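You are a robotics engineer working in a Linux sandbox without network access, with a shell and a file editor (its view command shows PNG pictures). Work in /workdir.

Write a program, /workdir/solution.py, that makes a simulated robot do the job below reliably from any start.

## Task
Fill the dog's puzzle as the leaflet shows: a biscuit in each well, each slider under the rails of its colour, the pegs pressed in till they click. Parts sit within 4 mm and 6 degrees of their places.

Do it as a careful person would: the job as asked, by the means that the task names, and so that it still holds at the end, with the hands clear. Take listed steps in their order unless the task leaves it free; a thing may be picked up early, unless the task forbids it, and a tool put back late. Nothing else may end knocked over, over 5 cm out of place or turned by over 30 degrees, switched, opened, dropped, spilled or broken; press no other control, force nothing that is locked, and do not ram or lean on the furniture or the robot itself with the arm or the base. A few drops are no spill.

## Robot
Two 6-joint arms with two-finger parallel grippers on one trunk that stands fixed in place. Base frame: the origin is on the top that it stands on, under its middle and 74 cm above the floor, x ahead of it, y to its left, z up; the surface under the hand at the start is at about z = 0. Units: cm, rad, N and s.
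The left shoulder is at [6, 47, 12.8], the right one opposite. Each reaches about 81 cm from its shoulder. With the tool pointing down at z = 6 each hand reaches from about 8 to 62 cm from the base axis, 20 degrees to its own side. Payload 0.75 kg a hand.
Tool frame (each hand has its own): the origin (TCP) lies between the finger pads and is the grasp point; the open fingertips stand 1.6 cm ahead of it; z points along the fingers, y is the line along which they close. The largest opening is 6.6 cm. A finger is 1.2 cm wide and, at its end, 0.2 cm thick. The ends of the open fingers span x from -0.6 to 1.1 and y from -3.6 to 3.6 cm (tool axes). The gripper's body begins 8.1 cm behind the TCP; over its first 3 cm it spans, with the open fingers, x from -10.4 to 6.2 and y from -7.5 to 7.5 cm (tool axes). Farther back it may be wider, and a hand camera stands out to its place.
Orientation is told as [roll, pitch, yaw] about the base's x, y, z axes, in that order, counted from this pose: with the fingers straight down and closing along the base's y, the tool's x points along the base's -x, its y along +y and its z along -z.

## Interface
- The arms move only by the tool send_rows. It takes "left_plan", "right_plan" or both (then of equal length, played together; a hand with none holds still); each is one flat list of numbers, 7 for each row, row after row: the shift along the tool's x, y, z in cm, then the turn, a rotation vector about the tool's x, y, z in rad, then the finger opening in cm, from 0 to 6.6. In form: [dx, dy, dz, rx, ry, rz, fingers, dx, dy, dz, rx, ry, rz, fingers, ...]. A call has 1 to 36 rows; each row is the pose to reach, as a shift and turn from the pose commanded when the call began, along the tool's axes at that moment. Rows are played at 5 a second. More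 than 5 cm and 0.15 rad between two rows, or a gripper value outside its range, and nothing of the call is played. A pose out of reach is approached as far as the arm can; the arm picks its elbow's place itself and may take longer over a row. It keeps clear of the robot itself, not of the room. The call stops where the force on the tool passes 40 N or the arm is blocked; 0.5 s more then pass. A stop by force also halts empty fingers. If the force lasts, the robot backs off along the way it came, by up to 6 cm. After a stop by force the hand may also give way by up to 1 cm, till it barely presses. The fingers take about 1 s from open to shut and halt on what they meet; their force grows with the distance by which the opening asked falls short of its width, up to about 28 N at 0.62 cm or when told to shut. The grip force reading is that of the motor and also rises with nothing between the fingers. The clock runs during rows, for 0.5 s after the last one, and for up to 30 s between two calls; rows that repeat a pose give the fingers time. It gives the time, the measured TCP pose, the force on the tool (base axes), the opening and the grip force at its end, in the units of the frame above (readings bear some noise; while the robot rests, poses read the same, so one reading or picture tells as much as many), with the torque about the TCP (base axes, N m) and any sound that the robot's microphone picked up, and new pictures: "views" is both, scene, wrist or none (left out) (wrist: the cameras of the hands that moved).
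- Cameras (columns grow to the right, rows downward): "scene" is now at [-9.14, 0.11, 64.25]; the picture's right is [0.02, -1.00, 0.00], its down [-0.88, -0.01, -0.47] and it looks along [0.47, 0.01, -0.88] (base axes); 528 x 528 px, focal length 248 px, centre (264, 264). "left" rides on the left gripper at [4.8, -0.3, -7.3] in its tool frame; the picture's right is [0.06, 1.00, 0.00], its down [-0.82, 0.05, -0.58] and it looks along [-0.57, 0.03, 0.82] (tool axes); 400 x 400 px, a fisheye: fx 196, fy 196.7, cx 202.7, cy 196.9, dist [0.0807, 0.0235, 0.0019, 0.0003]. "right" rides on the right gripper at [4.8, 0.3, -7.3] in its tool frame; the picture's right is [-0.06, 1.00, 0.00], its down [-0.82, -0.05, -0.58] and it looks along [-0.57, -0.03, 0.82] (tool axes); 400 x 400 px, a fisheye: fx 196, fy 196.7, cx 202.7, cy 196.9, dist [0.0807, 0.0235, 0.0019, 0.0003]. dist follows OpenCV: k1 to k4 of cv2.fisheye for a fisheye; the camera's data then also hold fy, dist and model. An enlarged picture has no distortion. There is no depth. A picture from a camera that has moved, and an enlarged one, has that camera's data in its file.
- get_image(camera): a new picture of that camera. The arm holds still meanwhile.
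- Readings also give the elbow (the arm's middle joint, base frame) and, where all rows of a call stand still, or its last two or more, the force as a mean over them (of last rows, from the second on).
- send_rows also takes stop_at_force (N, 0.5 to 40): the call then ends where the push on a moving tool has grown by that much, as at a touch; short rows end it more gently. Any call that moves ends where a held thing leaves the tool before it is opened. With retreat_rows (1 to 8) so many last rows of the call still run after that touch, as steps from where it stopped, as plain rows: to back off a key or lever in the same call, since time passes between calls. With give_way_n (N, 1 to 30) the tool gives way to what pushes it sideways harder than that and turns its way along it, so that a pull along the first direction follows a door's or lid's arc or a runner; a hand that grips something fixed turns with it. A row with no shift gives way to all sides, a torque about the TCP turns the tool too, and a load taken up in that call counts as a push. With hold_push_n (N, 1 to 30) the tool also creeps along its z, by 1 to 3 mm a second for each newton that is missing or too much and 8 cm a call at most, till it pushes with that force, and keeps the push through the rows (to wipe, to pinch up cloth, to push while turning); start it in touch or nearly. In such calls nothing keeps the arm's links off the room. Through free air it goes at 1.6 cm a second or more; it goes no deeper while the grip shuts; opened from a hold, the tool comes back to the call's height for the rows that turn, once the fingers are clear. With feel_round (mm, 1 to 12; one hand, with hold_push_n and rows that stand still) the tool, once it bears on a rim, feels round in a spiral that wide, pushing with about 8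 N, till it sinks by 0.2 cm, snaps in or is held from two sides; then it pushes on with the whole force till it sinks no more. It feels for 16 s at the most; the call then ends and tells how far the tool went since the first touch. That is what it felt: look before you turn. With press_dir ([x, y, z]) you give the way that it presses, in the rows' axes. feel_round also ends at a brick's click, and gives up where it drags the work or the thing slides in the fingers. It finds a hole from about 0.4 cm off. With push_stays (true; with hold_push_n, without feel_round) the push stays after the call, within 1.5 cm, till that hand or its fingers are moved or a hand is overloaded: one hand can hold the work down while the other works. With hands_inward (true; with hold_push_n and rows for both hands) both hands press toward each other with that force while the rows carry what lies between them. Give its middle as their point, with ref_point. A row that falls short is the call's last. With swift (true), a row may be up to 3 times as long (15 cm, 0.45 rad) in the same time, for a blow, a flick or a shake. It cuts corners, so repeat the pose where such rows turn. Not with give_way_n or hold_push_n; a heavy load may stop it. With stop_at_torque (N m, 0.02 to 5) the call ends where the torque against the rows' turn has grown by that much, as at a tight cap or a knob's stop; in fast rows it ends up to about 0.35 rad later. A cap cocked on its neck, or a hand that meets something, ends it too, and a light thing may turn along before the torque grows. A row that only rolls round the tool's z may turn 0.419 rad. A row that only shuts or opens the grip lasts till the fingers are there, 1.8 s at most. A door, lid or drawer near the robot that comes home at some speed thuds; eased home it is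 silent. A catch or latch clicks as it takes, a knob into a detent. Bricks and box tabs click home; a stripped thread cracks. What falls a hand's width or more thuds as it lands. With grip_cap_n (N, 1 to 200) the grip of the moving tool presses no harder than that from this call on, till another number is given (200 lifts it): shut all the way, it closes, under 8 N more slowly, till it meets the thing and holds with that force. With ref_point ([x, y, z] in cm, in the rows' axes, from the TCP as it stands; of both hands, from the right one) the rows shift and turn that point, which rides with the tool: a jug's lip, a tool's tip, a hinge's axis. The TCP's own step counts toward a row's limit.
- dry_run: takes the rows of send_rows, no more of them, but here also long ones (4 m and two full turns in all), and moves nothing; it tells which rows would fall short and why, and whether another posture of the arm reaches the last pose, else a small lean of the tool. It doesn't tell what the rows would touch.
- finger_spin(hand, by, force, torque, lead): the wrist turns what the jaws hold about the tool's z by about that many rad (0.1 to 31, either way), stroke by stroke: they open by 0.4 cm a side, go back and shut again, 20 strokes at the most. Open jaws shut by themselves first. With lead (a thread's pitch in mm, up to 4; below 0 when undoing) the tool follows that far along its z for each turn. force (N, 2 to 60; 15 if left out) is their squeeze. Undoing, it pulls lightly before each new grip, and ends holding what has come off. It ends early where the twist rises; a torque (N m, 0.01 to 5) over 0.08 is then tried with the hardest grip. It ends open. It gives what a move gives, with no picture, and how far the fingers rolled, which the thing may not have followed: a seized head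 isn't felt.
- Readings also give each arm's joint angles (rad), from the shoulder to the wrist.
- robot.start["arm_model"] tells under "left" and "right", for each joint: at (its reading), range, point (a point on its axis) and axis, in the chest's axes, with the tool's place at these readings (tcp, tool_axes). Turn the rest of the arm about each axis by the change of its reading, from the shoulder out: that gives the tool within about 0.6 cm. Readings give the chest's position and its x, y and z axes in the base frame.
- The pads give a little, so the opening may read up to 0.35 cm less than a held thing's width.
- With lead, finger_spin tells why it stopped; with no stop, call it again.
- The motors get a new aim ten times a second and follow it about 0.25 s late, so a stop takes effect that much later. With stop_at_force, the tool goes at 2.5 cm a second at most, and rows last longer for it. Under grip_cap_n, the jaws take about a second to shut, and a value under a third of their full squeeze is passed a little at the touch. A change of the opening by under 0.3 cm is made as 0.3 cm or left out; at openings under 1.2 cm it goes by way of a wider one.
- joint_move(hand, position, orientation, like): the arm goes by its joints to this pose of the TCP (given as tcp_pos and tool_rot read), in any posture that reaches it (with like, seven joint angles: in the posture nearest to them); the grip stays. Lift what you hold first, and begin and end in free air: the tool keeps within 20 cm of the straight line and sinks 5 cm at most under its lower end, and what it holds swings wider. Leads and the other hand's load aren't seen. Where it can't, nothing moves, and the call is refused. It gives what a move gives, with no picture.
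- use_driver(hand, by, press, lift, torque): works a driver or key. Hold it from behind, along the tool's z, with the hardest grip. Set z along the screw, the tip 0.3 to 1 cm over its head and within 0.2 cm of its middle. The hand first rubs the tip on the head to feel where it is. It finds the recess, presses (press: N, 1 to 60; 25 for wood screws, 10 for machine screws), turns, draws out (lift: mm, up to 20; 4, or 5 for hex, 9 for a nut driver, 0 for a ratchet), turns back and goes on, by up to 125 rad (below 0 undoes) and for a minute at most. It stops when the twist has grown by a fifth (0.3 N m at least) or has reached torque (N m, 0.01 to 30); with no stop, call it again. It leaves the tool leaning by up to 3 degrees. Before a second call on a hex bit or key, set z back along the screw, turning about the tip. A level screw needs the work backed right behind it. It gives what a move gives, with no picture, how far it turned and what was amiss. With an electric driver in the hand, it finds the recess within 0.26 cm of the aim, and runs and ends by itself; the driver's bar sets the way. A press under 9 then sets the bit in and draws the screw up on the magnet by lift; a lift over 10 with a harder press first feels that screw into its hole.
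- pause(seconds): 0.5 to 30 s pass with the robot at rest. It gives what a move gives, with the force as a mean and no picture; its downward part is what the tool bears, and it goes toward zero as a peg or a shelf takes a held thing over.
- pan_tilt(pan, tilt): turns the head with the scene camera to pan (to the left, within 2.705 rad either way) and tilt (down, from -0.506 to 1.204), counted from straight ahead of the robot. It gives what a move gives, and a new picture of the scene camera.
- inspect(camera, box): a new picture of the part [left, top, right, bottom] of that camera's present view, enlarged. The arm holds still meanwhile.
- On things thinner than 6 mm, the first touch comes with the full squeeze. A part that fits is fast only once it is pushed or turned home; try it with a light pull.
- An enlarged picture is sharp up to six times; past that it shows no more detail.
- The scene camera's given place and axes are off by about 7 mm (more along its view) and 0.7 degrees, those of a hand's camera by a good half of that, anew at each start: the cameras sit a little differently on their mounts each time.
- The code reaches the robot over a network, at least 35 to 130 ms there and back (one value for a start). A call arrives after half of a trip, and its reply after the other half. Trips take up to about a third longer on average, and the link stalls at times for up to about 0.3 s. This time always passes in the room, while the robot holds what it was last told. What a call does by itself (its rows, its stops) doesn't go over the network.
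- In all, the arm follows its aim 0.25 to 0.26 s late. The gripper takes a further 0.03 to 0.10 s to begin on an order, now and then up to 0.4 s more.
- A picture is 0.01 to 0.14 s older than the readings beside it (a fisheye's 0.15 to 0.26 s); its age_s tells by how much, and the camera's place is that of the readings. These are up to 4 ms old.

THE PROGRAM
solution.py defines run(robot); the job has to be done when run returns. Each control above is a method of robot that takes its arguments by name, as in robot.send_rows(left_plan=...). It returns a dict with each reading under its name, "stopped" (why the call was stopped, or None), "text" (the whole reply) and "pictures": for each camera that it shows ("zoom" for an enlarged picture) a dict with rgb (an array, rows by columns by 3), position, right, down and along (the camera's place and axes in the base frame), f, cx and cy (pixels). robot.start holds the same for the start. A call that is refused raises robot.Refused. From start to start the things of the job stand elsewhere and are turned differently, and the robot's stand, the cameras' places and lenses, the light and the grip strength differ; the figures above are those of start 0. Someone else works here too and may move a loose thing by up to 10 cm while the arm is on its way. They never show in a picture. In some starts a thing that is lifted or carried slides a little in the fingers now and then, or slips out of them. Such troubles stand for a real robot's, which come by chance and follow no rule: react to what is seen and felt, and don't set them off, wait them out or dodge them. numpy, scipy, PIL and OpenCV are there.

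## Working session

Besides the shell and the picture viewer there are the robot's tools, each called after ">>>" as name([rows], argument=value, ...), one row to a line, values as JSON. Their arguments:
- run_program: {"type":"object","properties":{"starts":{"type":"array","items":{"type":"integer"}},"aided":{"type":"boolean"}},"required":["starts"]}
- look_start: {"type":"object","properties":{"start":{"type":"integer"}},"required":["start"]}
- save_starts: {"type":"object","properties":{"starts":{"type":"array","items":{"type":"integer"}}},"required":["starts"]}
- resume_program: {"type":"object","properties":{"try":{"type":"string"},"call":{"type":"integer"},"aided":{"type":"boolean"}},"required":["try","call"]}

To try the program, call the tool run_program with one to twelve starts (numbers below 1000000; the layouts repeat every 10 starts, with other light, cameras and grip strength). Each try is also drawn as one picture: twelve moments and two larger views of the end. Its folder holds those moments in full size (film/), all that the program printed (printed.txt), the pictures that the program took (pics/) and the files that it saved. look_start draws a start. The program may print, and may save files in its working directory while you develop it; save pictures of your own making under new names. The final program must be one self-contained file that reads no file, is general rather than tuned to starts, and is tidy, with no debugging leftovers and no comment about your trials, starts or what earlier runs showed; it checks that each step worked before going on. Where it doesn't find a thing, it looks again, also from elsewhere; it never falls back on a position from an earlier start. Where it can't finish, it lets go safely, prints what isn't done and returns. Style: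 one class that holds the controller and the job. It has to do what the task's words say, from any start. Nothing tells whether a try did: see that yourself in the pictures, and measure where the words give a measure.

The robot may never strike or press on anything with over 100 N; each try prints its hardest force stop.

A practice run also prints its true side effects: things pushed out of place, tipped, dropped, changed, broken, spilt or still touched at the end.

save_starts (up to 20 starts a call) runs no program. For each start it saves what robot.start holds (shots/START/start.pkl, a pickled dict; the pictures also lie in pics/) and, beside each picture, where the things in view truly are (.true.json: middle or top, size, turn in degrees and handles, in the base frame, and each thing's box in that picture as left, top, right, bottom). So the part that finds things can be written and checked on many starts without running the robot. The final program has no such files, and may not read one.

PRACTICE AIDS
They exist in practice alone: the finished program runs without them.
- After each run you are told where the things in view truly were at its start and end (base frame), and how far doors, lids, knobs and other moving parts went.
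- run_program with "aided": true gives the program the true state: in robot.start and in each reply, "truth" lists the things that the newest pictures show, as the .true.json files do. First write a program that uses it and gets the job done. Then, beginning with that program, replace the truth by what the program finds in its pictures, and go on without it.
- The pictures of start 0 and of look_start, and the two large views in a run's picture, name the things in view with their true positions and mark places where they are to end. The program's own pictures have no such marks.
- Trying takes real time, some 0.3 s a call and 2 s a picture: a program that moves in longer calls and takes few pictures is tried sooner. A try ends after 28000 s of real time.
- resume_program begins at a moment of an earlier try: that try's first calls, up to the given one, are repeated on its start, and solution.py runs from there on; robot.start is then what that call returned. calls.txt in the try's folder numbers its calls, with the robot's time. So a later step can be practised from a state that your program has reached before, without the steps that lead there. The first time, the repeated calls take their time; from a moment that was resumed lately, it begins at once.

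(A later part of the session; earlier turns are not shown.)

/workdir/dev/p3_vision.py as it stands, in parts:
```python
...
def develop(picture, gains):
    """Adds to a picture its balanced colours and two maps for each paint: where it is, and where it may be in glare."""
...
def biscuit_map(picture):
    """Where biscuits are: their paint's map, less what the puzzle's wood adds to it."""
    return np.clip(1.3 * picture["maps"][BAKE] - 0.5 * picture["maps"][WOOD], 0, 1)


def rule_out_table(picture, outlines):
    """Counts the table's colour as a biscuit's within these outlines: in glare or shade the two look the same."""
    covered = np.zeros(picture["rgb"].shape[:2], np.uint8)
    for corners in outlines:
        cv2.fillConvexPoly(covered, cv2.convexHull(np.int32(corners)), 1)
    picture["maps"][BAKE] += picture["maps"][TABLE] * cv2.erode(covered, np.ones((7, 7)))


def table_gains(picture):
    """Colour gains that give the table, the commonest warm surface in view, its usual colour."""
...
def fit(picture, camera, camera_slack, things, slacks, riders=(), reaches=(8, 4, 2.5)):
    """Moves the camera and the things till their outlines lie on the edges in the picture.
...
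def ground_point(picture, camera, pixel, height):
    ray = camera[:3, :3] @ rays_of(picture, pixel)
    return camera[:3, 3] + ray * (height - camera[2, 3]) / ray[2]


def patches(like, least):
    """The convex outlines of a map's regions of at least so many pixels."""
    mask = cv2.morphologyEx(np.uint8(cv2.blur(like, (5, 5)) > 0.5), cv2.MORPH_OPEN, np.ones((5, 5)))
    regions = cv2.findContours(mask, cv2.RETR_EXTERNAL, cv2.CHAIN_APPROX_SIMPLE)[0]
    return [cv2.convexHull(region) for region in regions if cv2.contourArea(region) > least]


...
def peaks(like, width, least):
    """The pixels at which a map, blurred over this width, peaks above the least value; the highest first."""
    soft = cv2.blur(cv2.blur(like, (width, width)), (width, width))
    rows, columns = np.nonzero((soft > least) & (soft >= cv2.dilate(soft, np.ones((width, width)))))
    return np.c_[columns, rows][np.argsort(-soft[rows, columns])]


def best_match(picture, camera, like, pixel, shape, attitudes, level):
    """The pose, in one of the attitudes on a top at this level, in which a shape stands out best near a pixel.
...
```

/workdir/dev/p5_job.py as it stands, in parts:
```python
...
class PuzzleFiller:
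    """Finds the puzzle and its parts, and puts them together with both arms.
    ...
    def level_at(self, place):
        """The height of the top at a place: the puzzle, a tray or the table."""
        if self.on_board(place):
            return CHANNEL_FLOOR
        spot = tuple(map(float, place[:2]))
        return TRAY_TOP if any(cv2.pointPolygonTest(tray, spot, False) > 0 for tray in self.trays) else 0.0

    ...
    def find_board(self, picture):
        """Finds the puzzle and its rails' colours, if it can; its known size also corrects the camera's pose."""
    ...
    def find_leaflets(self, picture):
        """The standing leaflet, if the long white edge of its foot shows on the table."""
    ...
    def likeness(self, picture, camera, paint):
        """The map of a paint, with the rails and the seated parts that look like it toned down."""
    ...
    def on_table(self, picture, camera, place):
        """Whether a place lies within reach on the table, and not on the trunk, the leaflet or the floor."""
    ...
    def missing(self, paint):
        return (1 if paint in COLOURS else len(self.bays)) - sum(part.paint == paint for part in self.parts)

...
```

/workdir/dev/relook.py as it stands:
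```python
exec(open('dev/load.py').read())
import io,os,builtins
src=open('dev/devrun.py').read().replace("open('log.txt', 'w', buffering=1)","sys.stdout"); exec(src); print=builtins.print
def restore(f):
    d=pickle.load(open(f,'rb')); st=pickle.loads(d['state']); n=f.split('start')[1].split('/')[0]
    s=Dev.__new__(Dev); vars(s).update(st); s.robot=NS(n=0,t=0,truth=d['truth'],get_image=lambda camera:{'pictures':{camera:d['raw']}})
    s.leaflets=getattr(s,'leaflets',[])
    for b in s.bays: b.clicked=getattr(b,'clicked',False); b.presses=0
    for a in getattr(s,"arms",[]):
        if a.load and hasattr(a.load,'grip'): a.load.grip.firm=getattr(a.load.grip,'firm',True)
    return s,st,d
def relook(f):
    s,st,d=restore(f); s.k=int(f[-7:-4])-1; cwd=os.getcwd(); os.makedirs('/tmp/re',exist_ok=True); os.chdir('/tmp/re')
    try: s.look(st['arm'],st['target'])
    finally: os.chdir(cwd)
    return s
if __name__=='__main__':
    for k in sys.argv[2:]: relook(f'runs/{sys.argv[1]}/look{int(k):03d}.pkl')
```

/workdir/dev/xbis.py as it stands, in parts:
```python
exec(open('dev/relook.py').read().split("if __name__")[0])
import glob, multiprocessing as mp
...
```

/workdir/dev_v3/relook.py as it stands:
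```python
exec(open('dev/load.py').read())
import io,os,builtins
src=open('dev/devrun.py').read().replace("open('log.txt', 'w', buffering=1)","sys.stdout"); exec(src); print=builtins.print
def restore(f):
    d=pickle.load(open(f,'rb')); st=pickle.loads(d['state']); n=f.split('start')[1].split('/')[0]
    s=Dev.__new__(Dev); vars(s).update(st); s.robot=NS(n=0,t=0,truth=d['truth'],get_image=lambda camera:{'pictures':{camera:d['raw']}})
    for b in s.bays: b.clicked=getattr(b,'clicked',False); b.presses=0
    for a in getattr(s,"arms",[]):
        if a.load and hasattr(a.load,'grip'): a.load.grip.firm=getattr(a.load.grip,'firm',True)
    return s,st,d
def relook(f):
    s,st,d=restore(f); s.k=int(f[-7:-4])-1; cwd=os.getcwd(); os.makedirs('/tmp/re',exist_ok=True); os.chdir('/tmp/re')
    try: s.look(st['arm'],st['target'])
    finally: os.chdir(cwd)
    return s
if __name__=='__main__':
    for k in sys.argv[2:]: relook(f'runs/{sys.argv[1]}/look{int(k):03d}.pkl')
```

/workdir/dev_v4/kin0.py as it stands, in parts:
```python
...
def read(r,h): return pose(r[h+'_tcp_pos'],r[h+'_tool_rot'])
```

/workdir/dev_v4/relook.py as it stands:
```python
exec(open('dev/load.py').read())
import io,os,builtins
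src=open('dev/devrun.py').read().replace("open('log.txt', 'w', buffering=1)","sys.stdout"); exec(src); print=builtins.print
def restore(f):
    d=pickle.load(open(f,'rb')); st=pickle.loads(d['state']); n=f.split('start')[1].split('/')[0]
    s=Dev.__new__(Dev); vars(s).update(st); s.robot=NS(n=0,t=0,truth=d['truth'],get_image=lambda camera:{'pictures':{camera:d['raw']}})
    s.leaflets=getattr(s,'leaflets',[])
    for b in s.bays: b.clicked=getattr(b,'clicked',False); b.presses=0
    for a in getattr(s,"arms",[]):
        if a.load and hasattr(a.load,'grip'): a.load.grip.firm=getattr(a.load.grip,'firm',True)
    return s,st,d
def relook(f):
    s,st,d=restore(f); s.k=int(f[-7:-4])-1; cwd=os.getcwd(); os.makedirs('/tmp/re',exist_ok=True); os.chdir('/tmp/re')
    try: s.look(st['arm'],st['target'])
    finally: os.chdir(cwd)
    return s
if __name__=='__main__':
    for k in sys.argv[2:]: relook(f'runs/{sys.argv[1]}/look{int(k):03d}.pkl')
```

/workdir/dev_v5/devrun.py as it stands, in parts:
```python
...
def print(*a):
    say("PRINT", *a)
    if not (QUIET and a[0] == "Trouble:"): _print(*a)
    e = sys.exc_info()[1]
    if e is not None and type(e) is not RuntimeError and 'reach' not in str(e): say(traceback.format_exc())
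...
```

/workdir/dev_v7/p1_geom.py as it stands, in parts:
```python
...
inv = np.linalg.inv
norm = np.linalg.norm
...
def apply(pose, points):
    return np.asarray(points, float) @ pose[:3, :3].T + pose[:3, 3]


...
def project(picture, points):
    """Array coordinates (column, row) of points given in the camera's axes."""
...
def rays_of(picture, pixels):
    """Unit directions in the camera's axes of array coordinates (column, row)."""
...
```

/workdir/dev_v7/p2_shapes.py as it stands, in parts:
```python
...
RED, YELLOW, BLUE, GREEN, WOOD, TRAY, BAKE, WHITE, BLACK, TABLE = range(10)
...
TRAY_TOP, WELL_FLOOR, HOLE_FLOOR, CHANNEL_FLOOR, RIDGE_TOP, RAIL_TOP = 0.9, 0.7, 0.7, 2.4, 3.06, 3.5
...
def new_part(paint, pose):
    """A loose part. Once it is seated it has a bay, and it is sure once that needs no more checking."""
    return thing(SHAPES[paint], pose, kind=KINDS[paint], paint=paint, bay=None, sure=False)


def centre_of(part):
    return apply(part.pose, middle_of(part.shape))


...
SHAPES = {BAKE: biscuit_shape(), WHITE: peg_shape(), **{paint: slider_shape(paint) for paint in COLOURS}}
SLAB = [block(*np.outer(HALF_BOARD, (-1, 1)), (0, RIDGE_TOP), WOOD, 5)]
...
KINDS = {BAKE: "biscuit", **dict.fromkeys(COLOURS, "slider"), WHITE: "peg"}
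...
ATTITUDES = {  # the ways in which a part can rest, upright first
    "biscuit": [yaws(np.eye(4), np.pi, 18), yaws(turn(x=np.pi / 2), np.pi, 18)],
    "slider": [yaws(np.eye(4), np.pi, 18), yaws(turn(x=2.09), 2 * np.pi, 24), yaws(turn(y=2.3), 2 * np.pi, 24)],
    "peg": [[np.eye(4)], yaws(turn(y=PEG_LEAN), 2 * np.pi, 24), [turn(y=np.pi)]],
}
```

```bash
cd /workdir && n=$(grep -n "== DROP" runs/033_start104/log.txt | tail -1 | cut -d: -f1); sed -n "$n,$((n+70))p" runs/033_start104/log.txt | cut -c1-250
```

```text
== DROP biscuit #67 at [-3.64  2.77  7.17]
PRINT Trouble: the biscuit slipped out of the fingers
  grip [0.5] -> 0.6 0.1
  move #70 r  to [  8.33 -39.76  24.2 ] off [ 0.17 -0.08  0.14] [-0.  -0.3 -0.3] F [4. 1. 2.] lag [ -2. -34.   6.  -3.  -0.   3.]
  command #71 moved [-0.14  0.01 -0.18] in 0.8s F [1. 0. 3.]
  FALLEN in well [-4.   3.6  0.7] yaw 0.0 lean [0. 0.]
survey 14 #74 board [26.27 -0.72] -5.2 wall 60.5 seated 1 b [-4.   3.6  0.7] | b [ -2.4 -30.1   0.9] | b [ -2.5 -35.    0.9] | s0 [-7.2 21.3  0.9] | s1 [-8.  30.9  0.9] | s2 [ 1.8 22.2  0.9] | s3 [ 1.  31.7  0.9] | p [  5.5 -23.8   0.9] | p [  5.3 -3
  grip [6.6] -> 6.6 0.0
  move #76 l  to [ 0.03 40.89 20.  ] off [ 0.02 -0.11  0.02] [ 0.1 -0.   0.2] F [2. 0. 2.] lag [-3. -9.  1.  5. -3. -5.]
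  move #78 l  to [-0. 14. 16.] off [-0.25 -0.09 -0.04] [-0.1  0.  -0.1] F [-3.  4. -1.] lag [  1.  -2. -16.   4.   1.  -6.]
look 15 #79 left corr [ 1.13 -0.13  0.09] [-0.2  2.6 -1.6] all 0.71/372 brd 0.69
  move #80 l  to [ 0.  6. 10.] off [0.05 0.11 0.08] [ 0.3  0.  -0.4] F [0. 0. 2.] lag [  6.  -3.   4.  -2. -10.  12.]
look 16 #81 left corr [ 0.13 -0.    0.19] [ 0.2 -0.1 -0.2] all 0.67/473 brd 0.67
  move #82 l  to [-4.   3.6 10. ] off [-0.2   0.03 -0.  ] [0.2 0.2 0.3] F [-2.  7. -2.] lag [  2.  -2. -15.  -4.  -0.   1.]
look 17 #83 left corr [ 0.01 -0.01 -0.09] [-0.2 -0.3 -0. ] all 0.78/532 brd 0.78 | biscuit 0.46 at [-4.71  3.39  0.7 ] yaw -0.0 lean [0. 0.] | est-true [ 0.11 -0.   -0.36] z [0.7, 2.7] tyaw 0 tilt 90
  identify biscuit 0.96 at [-5.28  3.19  1.24] yaw -7.5 lean [57.  -0.4] TOPPLED [ 1.   -0.01  0.1 ] | est-true [ 0.17 -0.21 -0.4 ] z [0.7, 2.7] tyaw 0 tilt 90
== pick biscuit t=139.9 #85 INDIRECT z-axis [-0.17  0.02 -0.99] y-axis [ 0.98 -0.11 -0.17] open 1.61 room -0.10
  move #86 l  to [-4.16  2.86  5.13] off [-0.12  0.04 -0.02] [-0.1 -0.1  0.2] F [ 0. -1.  1.] lag [ -2.   1.  -5.   4.  -1. -10.]
look 18 #87 left corr [ 0.05 -0.02  0.1 ] [0.3 0.4 0.1] all 0.75/318 brd 0.75 | biscuit 0.78 at [-5.68  3.07  1.26] yaw -5.3 lean [57.   2.6] TOPPLED [0.99 0.05 0.09] | est-true [-0.23 -0.29 -0.38] z [0.7, 2.7] tyaw 0 tilt 90
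  settle 2 left [ 0.03 -0.08  0.18] [-0.8 -0.4 -0.1]
  move #90 l  to [-4.52  2.83  3.15] off [ 0.19 -0.08  0.76] [-0.8 -0.1 -0.3] F [ 4.  1. 20.] lag [  7.  11.   5.   2. -12.   3.]
  press 0 -> [-4.33  2.76  3.93] yaw 19.9 lean [-9.9 -1.9] TOPPLED [-0.17 -0.03 -0.98] F [-1.6  4.6  7.2] w 1.63
  settle 1 left [-0.19  0.1  -0.76] [0.8 0.1 0.3]
  grip [0. 6.] -> 0.0 19.5
PRINT Trouble: the fingers didn't get the biscuit
  grip [0.5] -> 0.6 0.1
  move #94 l  to [ 1.11 40.4  23.99] off [ 0.19  0.04 -0.08] [ 0.2 -0.1  0.1] F [ 4. -1.  2.] lag [ -1. -34.   3.   1.   4.   5.]
  command #95 moved [-0.03  0.02 -0.04] in 0.8s F [ 1. -0.  2.]
  FALLEN in well [-4.   3.6  0.7] yaw 0.0 lean [0. 0.]
survey 19 #98 board [26.22 -0.72] -5.1 wall 60.5 seated 1 b [-4.   3.6  0.7] | b [ -2.5 -30.1   0.9] | b [ -2.6 -35.    0.9] | s0 [-7.1 21.3  0.9] | s1 [-7.9 30.9  0.9] | s2 [ 1.9 22.1  0.9] | s3 [ 1.1 31.7  0.9] | p [  5.5 -23.8   0.9] | p [  5.3 -3
  move #99 l  to [-4.   3.6 12. ] off [ 0.08 -0.05 -0.06] [-0.  -0.2  0.1] F [-2.  6. -1.] lag [  3.  -2. -15.   2.  -3.   3.]
look 20 #100 left corr [-0.08  0.01 -0.09] [-0.4 -0.6 -0. ] all 0.74/546 brd 0.74 | biscuit 0.55 at [-4.75  3.38  0.7 ] yaw -2.1 lean [0. 0.] | est-true [ 0.06  0.08 -0.36] z [0.7, 2.7] tyaw 0 tilt 90
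  identify biscuit 0.94 at [-5.33  3.27  1.46] yaw -2.8 lean [56.8 -0.7] TOPPLED [ 0.99 -0.01  0.13] | est-true [ 0.11 -0.03 -0.16] z [0.7, 2.7] tyaw 0 tilt 90
== pick biscuit t=181.9 #101 INDIRECT z-axis [ 0. -0. -1.] y-axis [ 0.99 -0.11 -0.  ] open 1.61 room -0.12
  move #102 l  to [-4.42  2.94  5.75] off [-0.15 -0.   -0.1 ] [-0.1  0.2  0.1] F [ 1. -2.  2.] lag [ 2. -1. -1.  2. -0. -9.]
look 21 #103 left corr [ 0.07 -0.01  0.13] [ 0.4  0.6 -0.1] all 0.82/344 brd 0.82 | biscuit 0.89 at [-5.49  3.06  1.46] yaw -2.1 lean [57.  0.] TOPPLED [0.99 0.   0.11] | est-true [-0.05 -0.23 -0.17] z [0.7, 2.7] tyaw 0 tilt 90
  settle 1 left [ 0.12 -0.13  0.06] [-0.3 -0.   0.1]
  move #105 l  to [-4.53  2.75  3.73] off [ 0.07 -0.07  0.39] [-0.2 -0.1  0.1] F [ 0.  1. 15.] lag [ -1.   1.   7.   2. -14.   4.]
  press 0 -> [-4.45  2.67  4.12] yaw 18.9 lean [-1.2 -0.2] TOPPLED [-0.02 -0.   -1.  ] F [-1.5  5.8  4.4] w 1.52
  settle 1 left [-0.07  0.08 -0.39] [ 0.2  0.1 -0.1]
  grip [0. 6.] -> 0.0 19.0
PRINT Trouble: the fingers didn't get the biscuit
  grip [0.5] -> 0.62 0.3
  move #109 l  to [ 1.27 40.37 23.98] off [ 0.05 -0.03  0.01] [ 0.1 -0.1  0.1] F [ 4. -2.  2.] lag [ -4. -32.   2.   4.   5.   1.]
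  command #110 moved [-0.01  0.02 -0.03] in 0.8s F [-1. -0.  2.]
  FALLEN in well [-4.   3.6  0.7] yaw 0.0 lean [0. 0.]
survey 22 #113 board [26.21 -0.72] -5.1 wall 60.5 seated 1 b [-4.   3.6  0.7] | b [ -2.5 -30.1   0.9] | b [ -2.6 -35.    0.9] | s0 [-7.1 21.4  0.9] | s1 [-7.9 30.9  0.9] | s2 [ 1.9 22.1  0.9] | s3 [ 1.1 31.7  0.9] | p [  5.5 -23.8   0.9] | p [  5.3 -
  move #114 l  to [-4.   3.6 14. ] off [0.04 0.   0.05] [-0.2  0.  -0.4] F [-1.  6.  0.] lag [  4.  -1. -17.  -2.  -4.   0.]
look 23 #115 left corr [-0.02  0.01 -0.05] [-0.2 -0.2 -0. ] all 0.74/506 brd 0.74 | biscuit 0.00 at [-4.   3.6  0.7] yaw 0.0 lean [0. 0.] | est-true [ 0.8   0.31 -0.36] z [0.7, 2.7] tyaw 0 tilt 90
  identify biscuit 0.95 at [-5.43  3.39  2.57] yaw -6.1 lean [57.3  0.1] TOPPLED [ 1.    0.   -0.01] | est-true [0.01 0.1  0.86] z [0.7, 2.7] tyaw 0 tilt 90
== pick biscuit t=219.2 #119 INDIRECT z-axis [-0.18 -0.07 -0.98] y-axis [ 0.98 -0.1  -0.17] open 1.61 room -0.02
  move #120 l  to [-4.29  3.18  5.86] off [ 0.19  0.11 -0.08] [ 0. -0. -0.] F [ 1. -1.  3.] lag [ 1. -2. -1.  4. -3.  2.]
look 24 #121 left corr [ 0.05 -0.01  0.02] [0.1 0.3 0. ] all 0.77/386 brd 0.77 | biscuit 0.74 at [-5.5   3.24  2.58] yaw -5.6 lean [57.3  0.4] TOPPLED [ 1.    0.01 -0.03] | est-true [-0.06 -0.05  0.85] z [0.7, 2.7] tyaw 0 tilt 90
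  settle 1 left [-0.04  0.13  0.06] [ 0.  -0.2 -0. ]
  move #123 l  to [-4.33  3.04  3.84] off [ 0.08 -0.07  0.14] [ 0.  -0.   0.3] F [ 1. -1.  7.] lag [ 3. -5.  6.  1. -8. -6.]
  grip [0. 6.] -> 0.63 7.9
PRINT Trouble: the fingers didn't get the biscuit
  grip [1.13] -> 1.08 0.0
  move #126 l  to [ 1.27 40.35 23.99] off [-0.11 -0.12 -0.05] [ 0.1 -0.  -0.2] F [ 4. -2.  2.] lag [ -8. -29.  -0.   1.   3.  -1.]
  command #127 moved [-0.05  0.09 -0.04] in 0.8s F [-0. -0.  0.]
  FALLEN in well [-4.   3.6  0.7] yaw 0.0 lean [0. 0.]
survey 25 #130 board [26.21 -0.72] -5.1 wall 60.5 seated 1 b [-4.   3.6  0.7] | b [ -2.5 -30.1   0.9] | b [ -2.6 -35.    0.9] | s0 [-7.1 21.4  0.9] | s1 [-7.9 30.9  0.9] | s2 [ 1.9 22.1  0.9] | s3 [ 1.1 31.7  0.9] | p [  5.5 -23.8   0.9] | p [  5.3 -
  move #131 l  to [-4.   3.6 10. ] off [ 0.02 -0.21  0.15] [-0.4 -0.1 -0.1] F [-1.  7. -1.] lag [ 3. -6. -5. -1. -6.  2.]
look 26 #132 left corr [-0.04  0.04 -0.06] [-0.2 -0.4 -0.1] all 0.79/540 brd 0.79 | biscuit 0.43 at [-4.76  3.29  0.7 ] yaw 1.0 lean [0. 0.] | est-true [ 0.05 -0.   -0.36] z [0.7, 2.7] tyaw 0 tilt 90
  identify biscuit 0.95 at [-5.42  3.29  1.88] yaw -4.0 lean [57.1 -0.4] TOPPLED [ 1.   -0.01  0.09] | est-true [ 0.02 -0.01  0.24] z [0.7, 2.7] tyaw 0 tilt 90
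== pick biscuit t=258.6 #133 INDIRECT z-axis [-0.02 -0.17 -0.98] y-axis [ 0.99 -0.1  -0.  ] open 1.61 room -0.18
  move #134 l  to [-4.51  3.19  5.9 ] off [ 0.15 -0.15  0.32] [-0.4 -0.4  0.3] F [ 1. -1.  3.] lag [ -5.  -3.   6.   7.  -6. -11.]
look 27 #135 left corr [0.04 0.02 0.02] [-0.   0.4 -0.1] all 0.84/355 brd 0.84 | biscuit 0.73 at [-5.49  3.07  1.92] yaw -4.2 lean [57.1 -0.6] TOPPLED [ 1.   -0.01  0.07] | est-true [-0.04 -0.23  0.26] z [0.7, 2.7] tyaw 0 tilt 90
  settle 1 left [ 0.01 -0.08  0.1 ] [ 0.  -0.1 -0.2]
  move #137 l  to [-4.54  2.97  3.92] off [0.17 0.02 0.17] [-0.  -0.1  0. ] F [ 0. -1.  4.] lag [ -0.  -2.   7.   4. -10.  -6.]
  settle 4 left [-0.13  0.04 -0.15] [ 0.5  0.  -0.2]
```

```bash
cd /workdir && cat > /tmp/a.py <<'EOF'
exec(open('dev/relook.py').read().split("if __name__")[0])
d=pickle.load(open('runs/033_start5163/view041.pkl','rb')); p=develop(d['raw'],table_gains(d['raw']))
print(p['rgb'].shape, table_gains(d['raw']))
g=lambda m: np.repeat((np.clip(m,0,1)*255).astype('uint8')[...,None],3,2)
top=np.vstack([p['rgb'][...,::-1],g(biscuit_map(p))])
s,st,d=restore('runs/033_start5163/look037.pkl'); q=develop(d['raw'],st['arm'].gains)
s,st,d=restore('runs/033_start5163/look038.pkl'); r=develop(d['raw'],st['arm'].gains)
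row=np.hstack([q['rgb'][...,::-1],g(biscuit_map(q)),r['rgb'][...,::-1],g(biscuit_map(r))])
row=cv2.resize(row,(top.shape[1],400*top.shape[1]//1600))
cv2.imwrite('/tmp/m.png',np.vstack([top,row]))
EOF
python /tmp/a.py
```

```text
(528, 1584, 3) [0.93 0.93 0.9 ]
```

View /tmp/m.png

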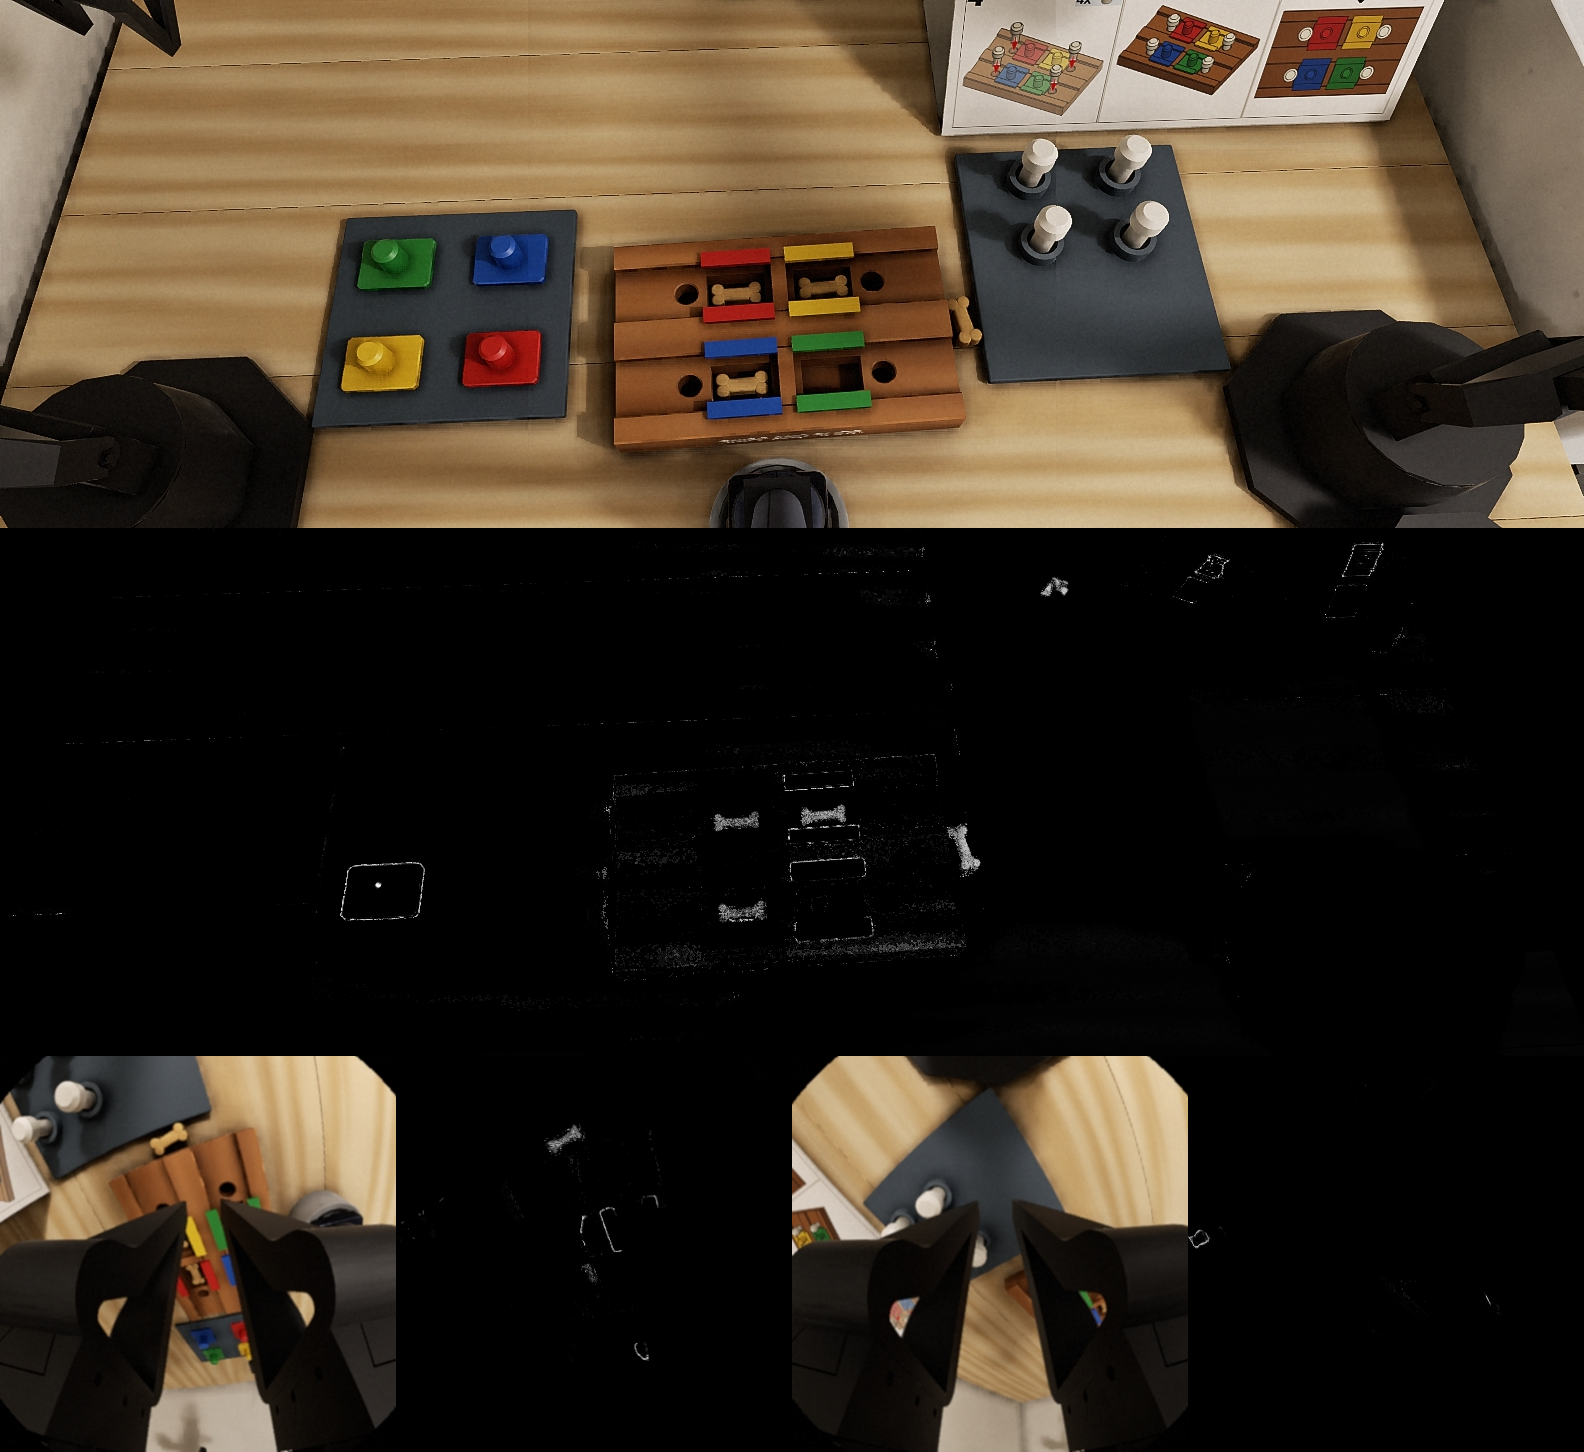

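```bash
cd /workdir && cat > /tmp/a.py <<'EOF'
exec(open('dev/relook.py').read().split("if __name__")[0])
s,st,d=restore('runs/033_start5163/view041.pkl'); p=develop(d['raw'],table_gains(d['raw']))
camera=s.scene_camera
trays = patches(p["maps"][TRAY], 12000)
rule_out_table(p, [*trays, project(p, apply(inv(camera) @ s.board.pose, SLAB[0].corners))])
like=s.likeness(p,camera,BAKE); width=int(1.65*p['f']/camera[2,3])|1
print(width, s.misses, s.missing(BAKE), [(q.kind,bool(q.bay)) for q in s.parts])
for pixel in peaks(like,width,0.2)[:12]:
    place=ground_point(p,camera,pixel,2.0)
    sc,pose=best_match(p,camera,like,pixel,SHAPES[BAKE],sum(ATTITUDES['biscuit'],[]),s.level_at(place))
    print(pixel,place,s.on_table(p,camera,place),s.level_at(place),sc,pose[:3,3])
EOF
python /tmp/a.py; grep -E "^survey|DROP" runs/033_start5163/log.txt | cut -c1-200
```

```text
21 [] 1 [('biscuit', True), ('biscuit', True), ('biscuit', True), ('slider', False), ('slider', False), ('slider', False), ('slider', False), ('peg', False), ('peg', False), ('peg', False), ('peg', False)]
[966 328] [ 15.68 -15.68   2.  ] True 0.0 0.2936411499977112 [ 16.89 -15.84   0.  ]
survey 1 #7 board [15.71 -0.7 ] 2.5 wall 61.75 seated 0 b [ -1.1 -29.    0.9] | b [ -1.3 -33.9   0.9] | b [ -1.  -24.1   0.9] | b [ -0.9 -19.2   0.9] | s0 [-0.1 22.9  0.9] | s1 [ 0.2 32.5  0.9] | s2 [
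== DROP biscuit #27 at [  0.51 -15.15   8.04]
survey 8 #40 board [15.71 -0.7 ] 2.5 wall 61.75 seated 0 b [ -1.2 -29.    0.9] | b [ -1.3 -33.9   0.9] | b [ -1.  -24.1   0.9] | s0 [-0.1 22.9  0.9] | s1 [ 0.2 32.5  0.9] | s2 [ 8.9 22.6  0.9] | s3 [ 
== DROP biscuit #51 at [  0.53 -19.88   8.66]
survey 13 #64 board [15.71 -0.7 ] 2.5 wall 61.75 seated 0 b [ -1.2 -29.    0.9] | b [ -1.3 -33.9   0.9] | b [  0.6 -19.9   0.9] | s0 [-0.1 22.9  0.9] | s1 [ 0.2 32.5  0.9] | s2 [ 8.9 22.6  0.9] | s3 [
survey 43 #253 board [15.7 -0.7] 2.5 wall 61.75 seated 3 s0 [-0.1 22.9  0.9] | s1 [ 0.2 32.5  0.9] | s2 [ 8.9 22.6  0.9] | s3 [ 9.2 32.2  0.9] | p [  6.8 -22.7   0.9] | p [  6.6 -30.6   0.9] | p [ 13.
survey 56 #286 board [15.7 -0.7] 2.5 wall 61.75 seated 3 s0 [-0.1 22.9  0.9] | s1 [ 0.2 32.5  0.9] | s2 [ 8.9 22.6  0.9] | s3 [ 9.2 32.2  0.9] | p [  6.8 -22.7   0.9] | p [  6.6 -30.6   0.9] | p [ 13.
```

```bash
cd /workdir && cat > dev/xcand.py <<'EOF'
exec(open('dev/relook.py').read().split("if __name__")[0])
import glob, multiprocessing as mp
say=lambda *a: None
def one(f):
    try: s,st,d=restore(f)
    except Exception: return []
    if not d['truth'] or not hasattr(s,'scene_camera'): return []
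    p=develop(d['raw'],table_gains(d['raw']))
    if not s.board and not PuzzleFiller.find_board(s,p): return []
    camera=s.scene_camera
    trays = patches(p["maps"][TRAY], 12000)
    if not s.trays:
        s.leaflets=s.find_leaflets(p)
        s.trays = [np.float32([ground_point(p, camera, pixel, TRAY_TOP)[:2] for pixel in tray[:, 0]]) for tray in trays]
    rule_out_table(p, [*trays, project(p, apply(inv(camera) @ s.board.pose, SLAB[0].corners))])
    out=[]
    for paint in (BAKE,WHITE):
        kind=KINDS[paint]
        like=s.likeness(p,camera,paint); width=int(1.65*p['f']/camera[2,3])|1
        T=np.array([t['centre'] for t in d['truth'] if kind in t['name'] and 'board' not in t['name']]+[[99,99,99]])
        for pixel in peaks(like,width,0.08)[:120 if paint==WHITE else 30]:
            if (camera[:3, :3] @ rays_of(p, pixel))[2] > -0.45: continue
            place=ground_point(p,camera,pixel,2.0)
            if not s.on_table(p,camera,place): continue
            sc,pose=best_match(p,camera,like,pixel,SHAPES[paint],sum(ATTITUDES[kind],[]),s.level_at(place))
            if sc<0.1: continue
            part=new_part(paint,pose)
            found = fit(p, camera, [0] * 6, [part], [(0.4, 0.4, 0, 0, 0, 0.15)], reaches=(4, 2.5))
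            c=centre_of(part); dist=norm((T-c)[:,:2],axis=1).min()
            out.append((f,kind,pixel,c,s.level_at(place),sc,found.share[0],dist,cv2.blur(cv2.blur(like,(width,width)),(width,width))[pixel[1],pixel[0]]))
    return out
if __name__=='__main__':
    fs=sum([sorted(glob.glob(f'runs/{p}*/view*.pkl')) for p in sys.argv[1:]],[])
    print(len(fs))
    with mp.Pool(os.cpu_count()) as pool: R=sum(pool.map(one,fs,chunksize=2),[])
    pickle.dump(R,open('/tmp/xcand.pkl','wb'))
EOF
ls runs/0{20,21,25,29,31,32,33}*/view*.pkl | wc -l; time OMP_NUM_THREADS=1 OPENBLAS_NUM_THREADS=1 python dev/xcand.py 029 031 032 033 025
```

```text
470
355
real	4m52.184s
user	9m17.238s
sys	0m9.849s
```

```bash
cd /workdir && cat > /tmp/b.py <<'EOF'
import pickle,numpy as np,cv2
np.set_printoptions(precision=2,suppress=True,linewidth=200)
R=pickle.load(open('/tmp/xcand.pkl','rb'))
ims=[]
for kind in ('biscuit','peg'):
    im=np.full((620,620,3),255,'uint8')
    for k in range(11): cv2.line(im,(10+60*k,10),(10+60*k,610),(220,)*3); cv2.line(im,(10,10+60*k),(610,10+60*k),(220,)*3)
    for f,k,pixel,c,level,sc,share,dist,peak in R:
        if k!=kind: continue
        col=(0,0,255) if dist>2.5 else (0,160,0) if level==0.9 else (255,0,0) if level==0 else (200,0,200)
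        cv2.circle(im,(int(10+600*sc),int(610-600*share)),3 if level==0 and dist<2.5 else 2,col,-1 if peak>0.2 else 1)
    cv2.putText(im,kind+' x=score y=share',(20,30),0,.6,(0,0,0)); ims.append(im)
cv2.imwrite('/tmp/m.png',np.hstack(ims))
for r in R:
    if r[1]=='biscuit' and r[7]<2.5 and r[4]==0: print(r[0][5:],r[3],'score %.2f share %.2f dist %.1f peak %.2f'%r[5:])
print('false')
for r in R:
    if r[1]=='biscuit' and r[7]>2.5 and (r[5]>0.2 or r[6]>0.55): print(r[0][5:],r[3],r[4],'score %.2f share %.2f dist %.1f peak %.2f'%r[5:])
EOF
python /tmp/b.py | awk '{k=$1; sub(/\/.*/,"",k); if(c[k $2 $3]++<1) print}' | head -70
```

```text
029_start5/view011.pkl [ 24.68 -16.12   0.64] score 0.49 share 0.80 dist 0.9 peak 0.47
031_start5163/view024.pkl [ -0.65 -22.02   0.64] score 0.31 share 0.68 dist 0.4 peak 0.36
031_start5163/view025.pkl [ -0.51 -22.27   0.64] score 0.40 share 0.82 dist 0.2 peak 0.37
031_start52343/view024.pkl [  3.4  -27.32   0.64] score 0.64 share 0.87 dist 1.8 peak 0.62
031_start52343/view024.pkl [  3.32 -27.3    0.64] score 0.66 share 0.86 dist 1.7 peak 0.61
032_start5163/view026.pkl [  3.43 -22.2    0.64] score 0.44 share 0.81 dist 0.2 peak 0.42
033_start104/view011.pkl [ 25.65 -17.61   0.64] score 0.51 share 0.72 dist 1.7 peak 0.47
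033_start108/view024.pkl [ 23.44 -14.92   0.64] score 0.51 share 0.80 dist 0.9 peak 0.50
033_start5163/view006.pkl [ 16.89 -15.84   0.64] score 0.29 share 0.74 dist 0.2 peak 0.28
033_start5163/view008.pkl [ 16.98 -15.93   0.64] score 0.29 share 0.77 dist 0.2 peak 0.27
033_start5163/view012.pkl [ 17.07 -15.94   0.64] score 0.28 share 0.77 dist 0.3 peak 0.26
025_start21/view019.pkl [ 23.82 -15.34   0.64] score 0.46 share 0.83 dist 0.5 peak 0.39
025_start7/view016.pkl [ 31.1  -15.34   0.64] score 0.34 share 0.54 dist 0.4 peak 0.32
false
029_start5/view090.pkl [-6.52 -4.25  0.64] 0.0 score 0.21 share 0.15 dist 22.5 peak 0.29
031_start6174/view060.pkl [ 17.85 -12.24   3.04] 2.4 score 0.52 share 0.28 dist 11.2 peak 0.73
031_start6174/view060.pkl [ 24.55 -12.71   3.04] 2.4 score 0.48 share 0.33 dist 11.6 peak 0.66
031_start6174/view060.pkl [ 30.08 -13.12   3.04] 2.4 score 0.50 share 0.30 dist 11.4 peak 0.60
031_start6174/view060.pkl [35.74  8.41  0.64] 0.0 score 0.21 share 0.06 dist 7.4 peak 0.23
033_start102/view066.pkl [ 28.5  -12.83   3.41] 2.4 score 0.13 share 0.61 dist 9.9 peak 0.16
033_start106/view081.pkl [ 18.25 -13.58   3.04] 2.4 score 0.23 share 0.31 dist 9.9 peak 0.29
025_start0/view069.pkl [-6.79 -3.44  0.64] 0.0 score 0.23 share 0.12 dist 23.5 peak 0.25
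025_start0/view070.pkl [10.08  7.65  3.41] 2.4 score 0.25 share 0.09 dist 8.1 peak 0.13
025_start0/view070.pkl [9.65 7.87 1.02] 0.0 score 0.38 share 0.03 dist 8.5 peak 0.12
025_start0/view115.pkl [-6.93 -3.43  0.64] 0.0 score 0.21 share 0.12 dist 23.7 peak 0.24
025_start0/view116.pkl [9.89 8.49 3.41] 2.4 score 0.24 share 0.12 dist 8.6 peak 0.13
025_start0/view116.pkl [9.64 8.84 1.02] 0.0 score 0.35 share 0.28 dist 9.0 peak 0.13
025_start21/view067.pkl [11.98 -4.62  1.02] 0.0 score 0.30 share 0.42 dist 5.4 peak 0.26
025_start4/view068.pkl [ 19.04 -12.22   3.04] 2.4 score 0.27 share 0.19 dist 10.1 peak 0.32
025_start4/view068.pkl [ 24.89 -12.76   3.04] 2.4 score 0.21 share 0.25 dist 10.3 peak 0.25
```

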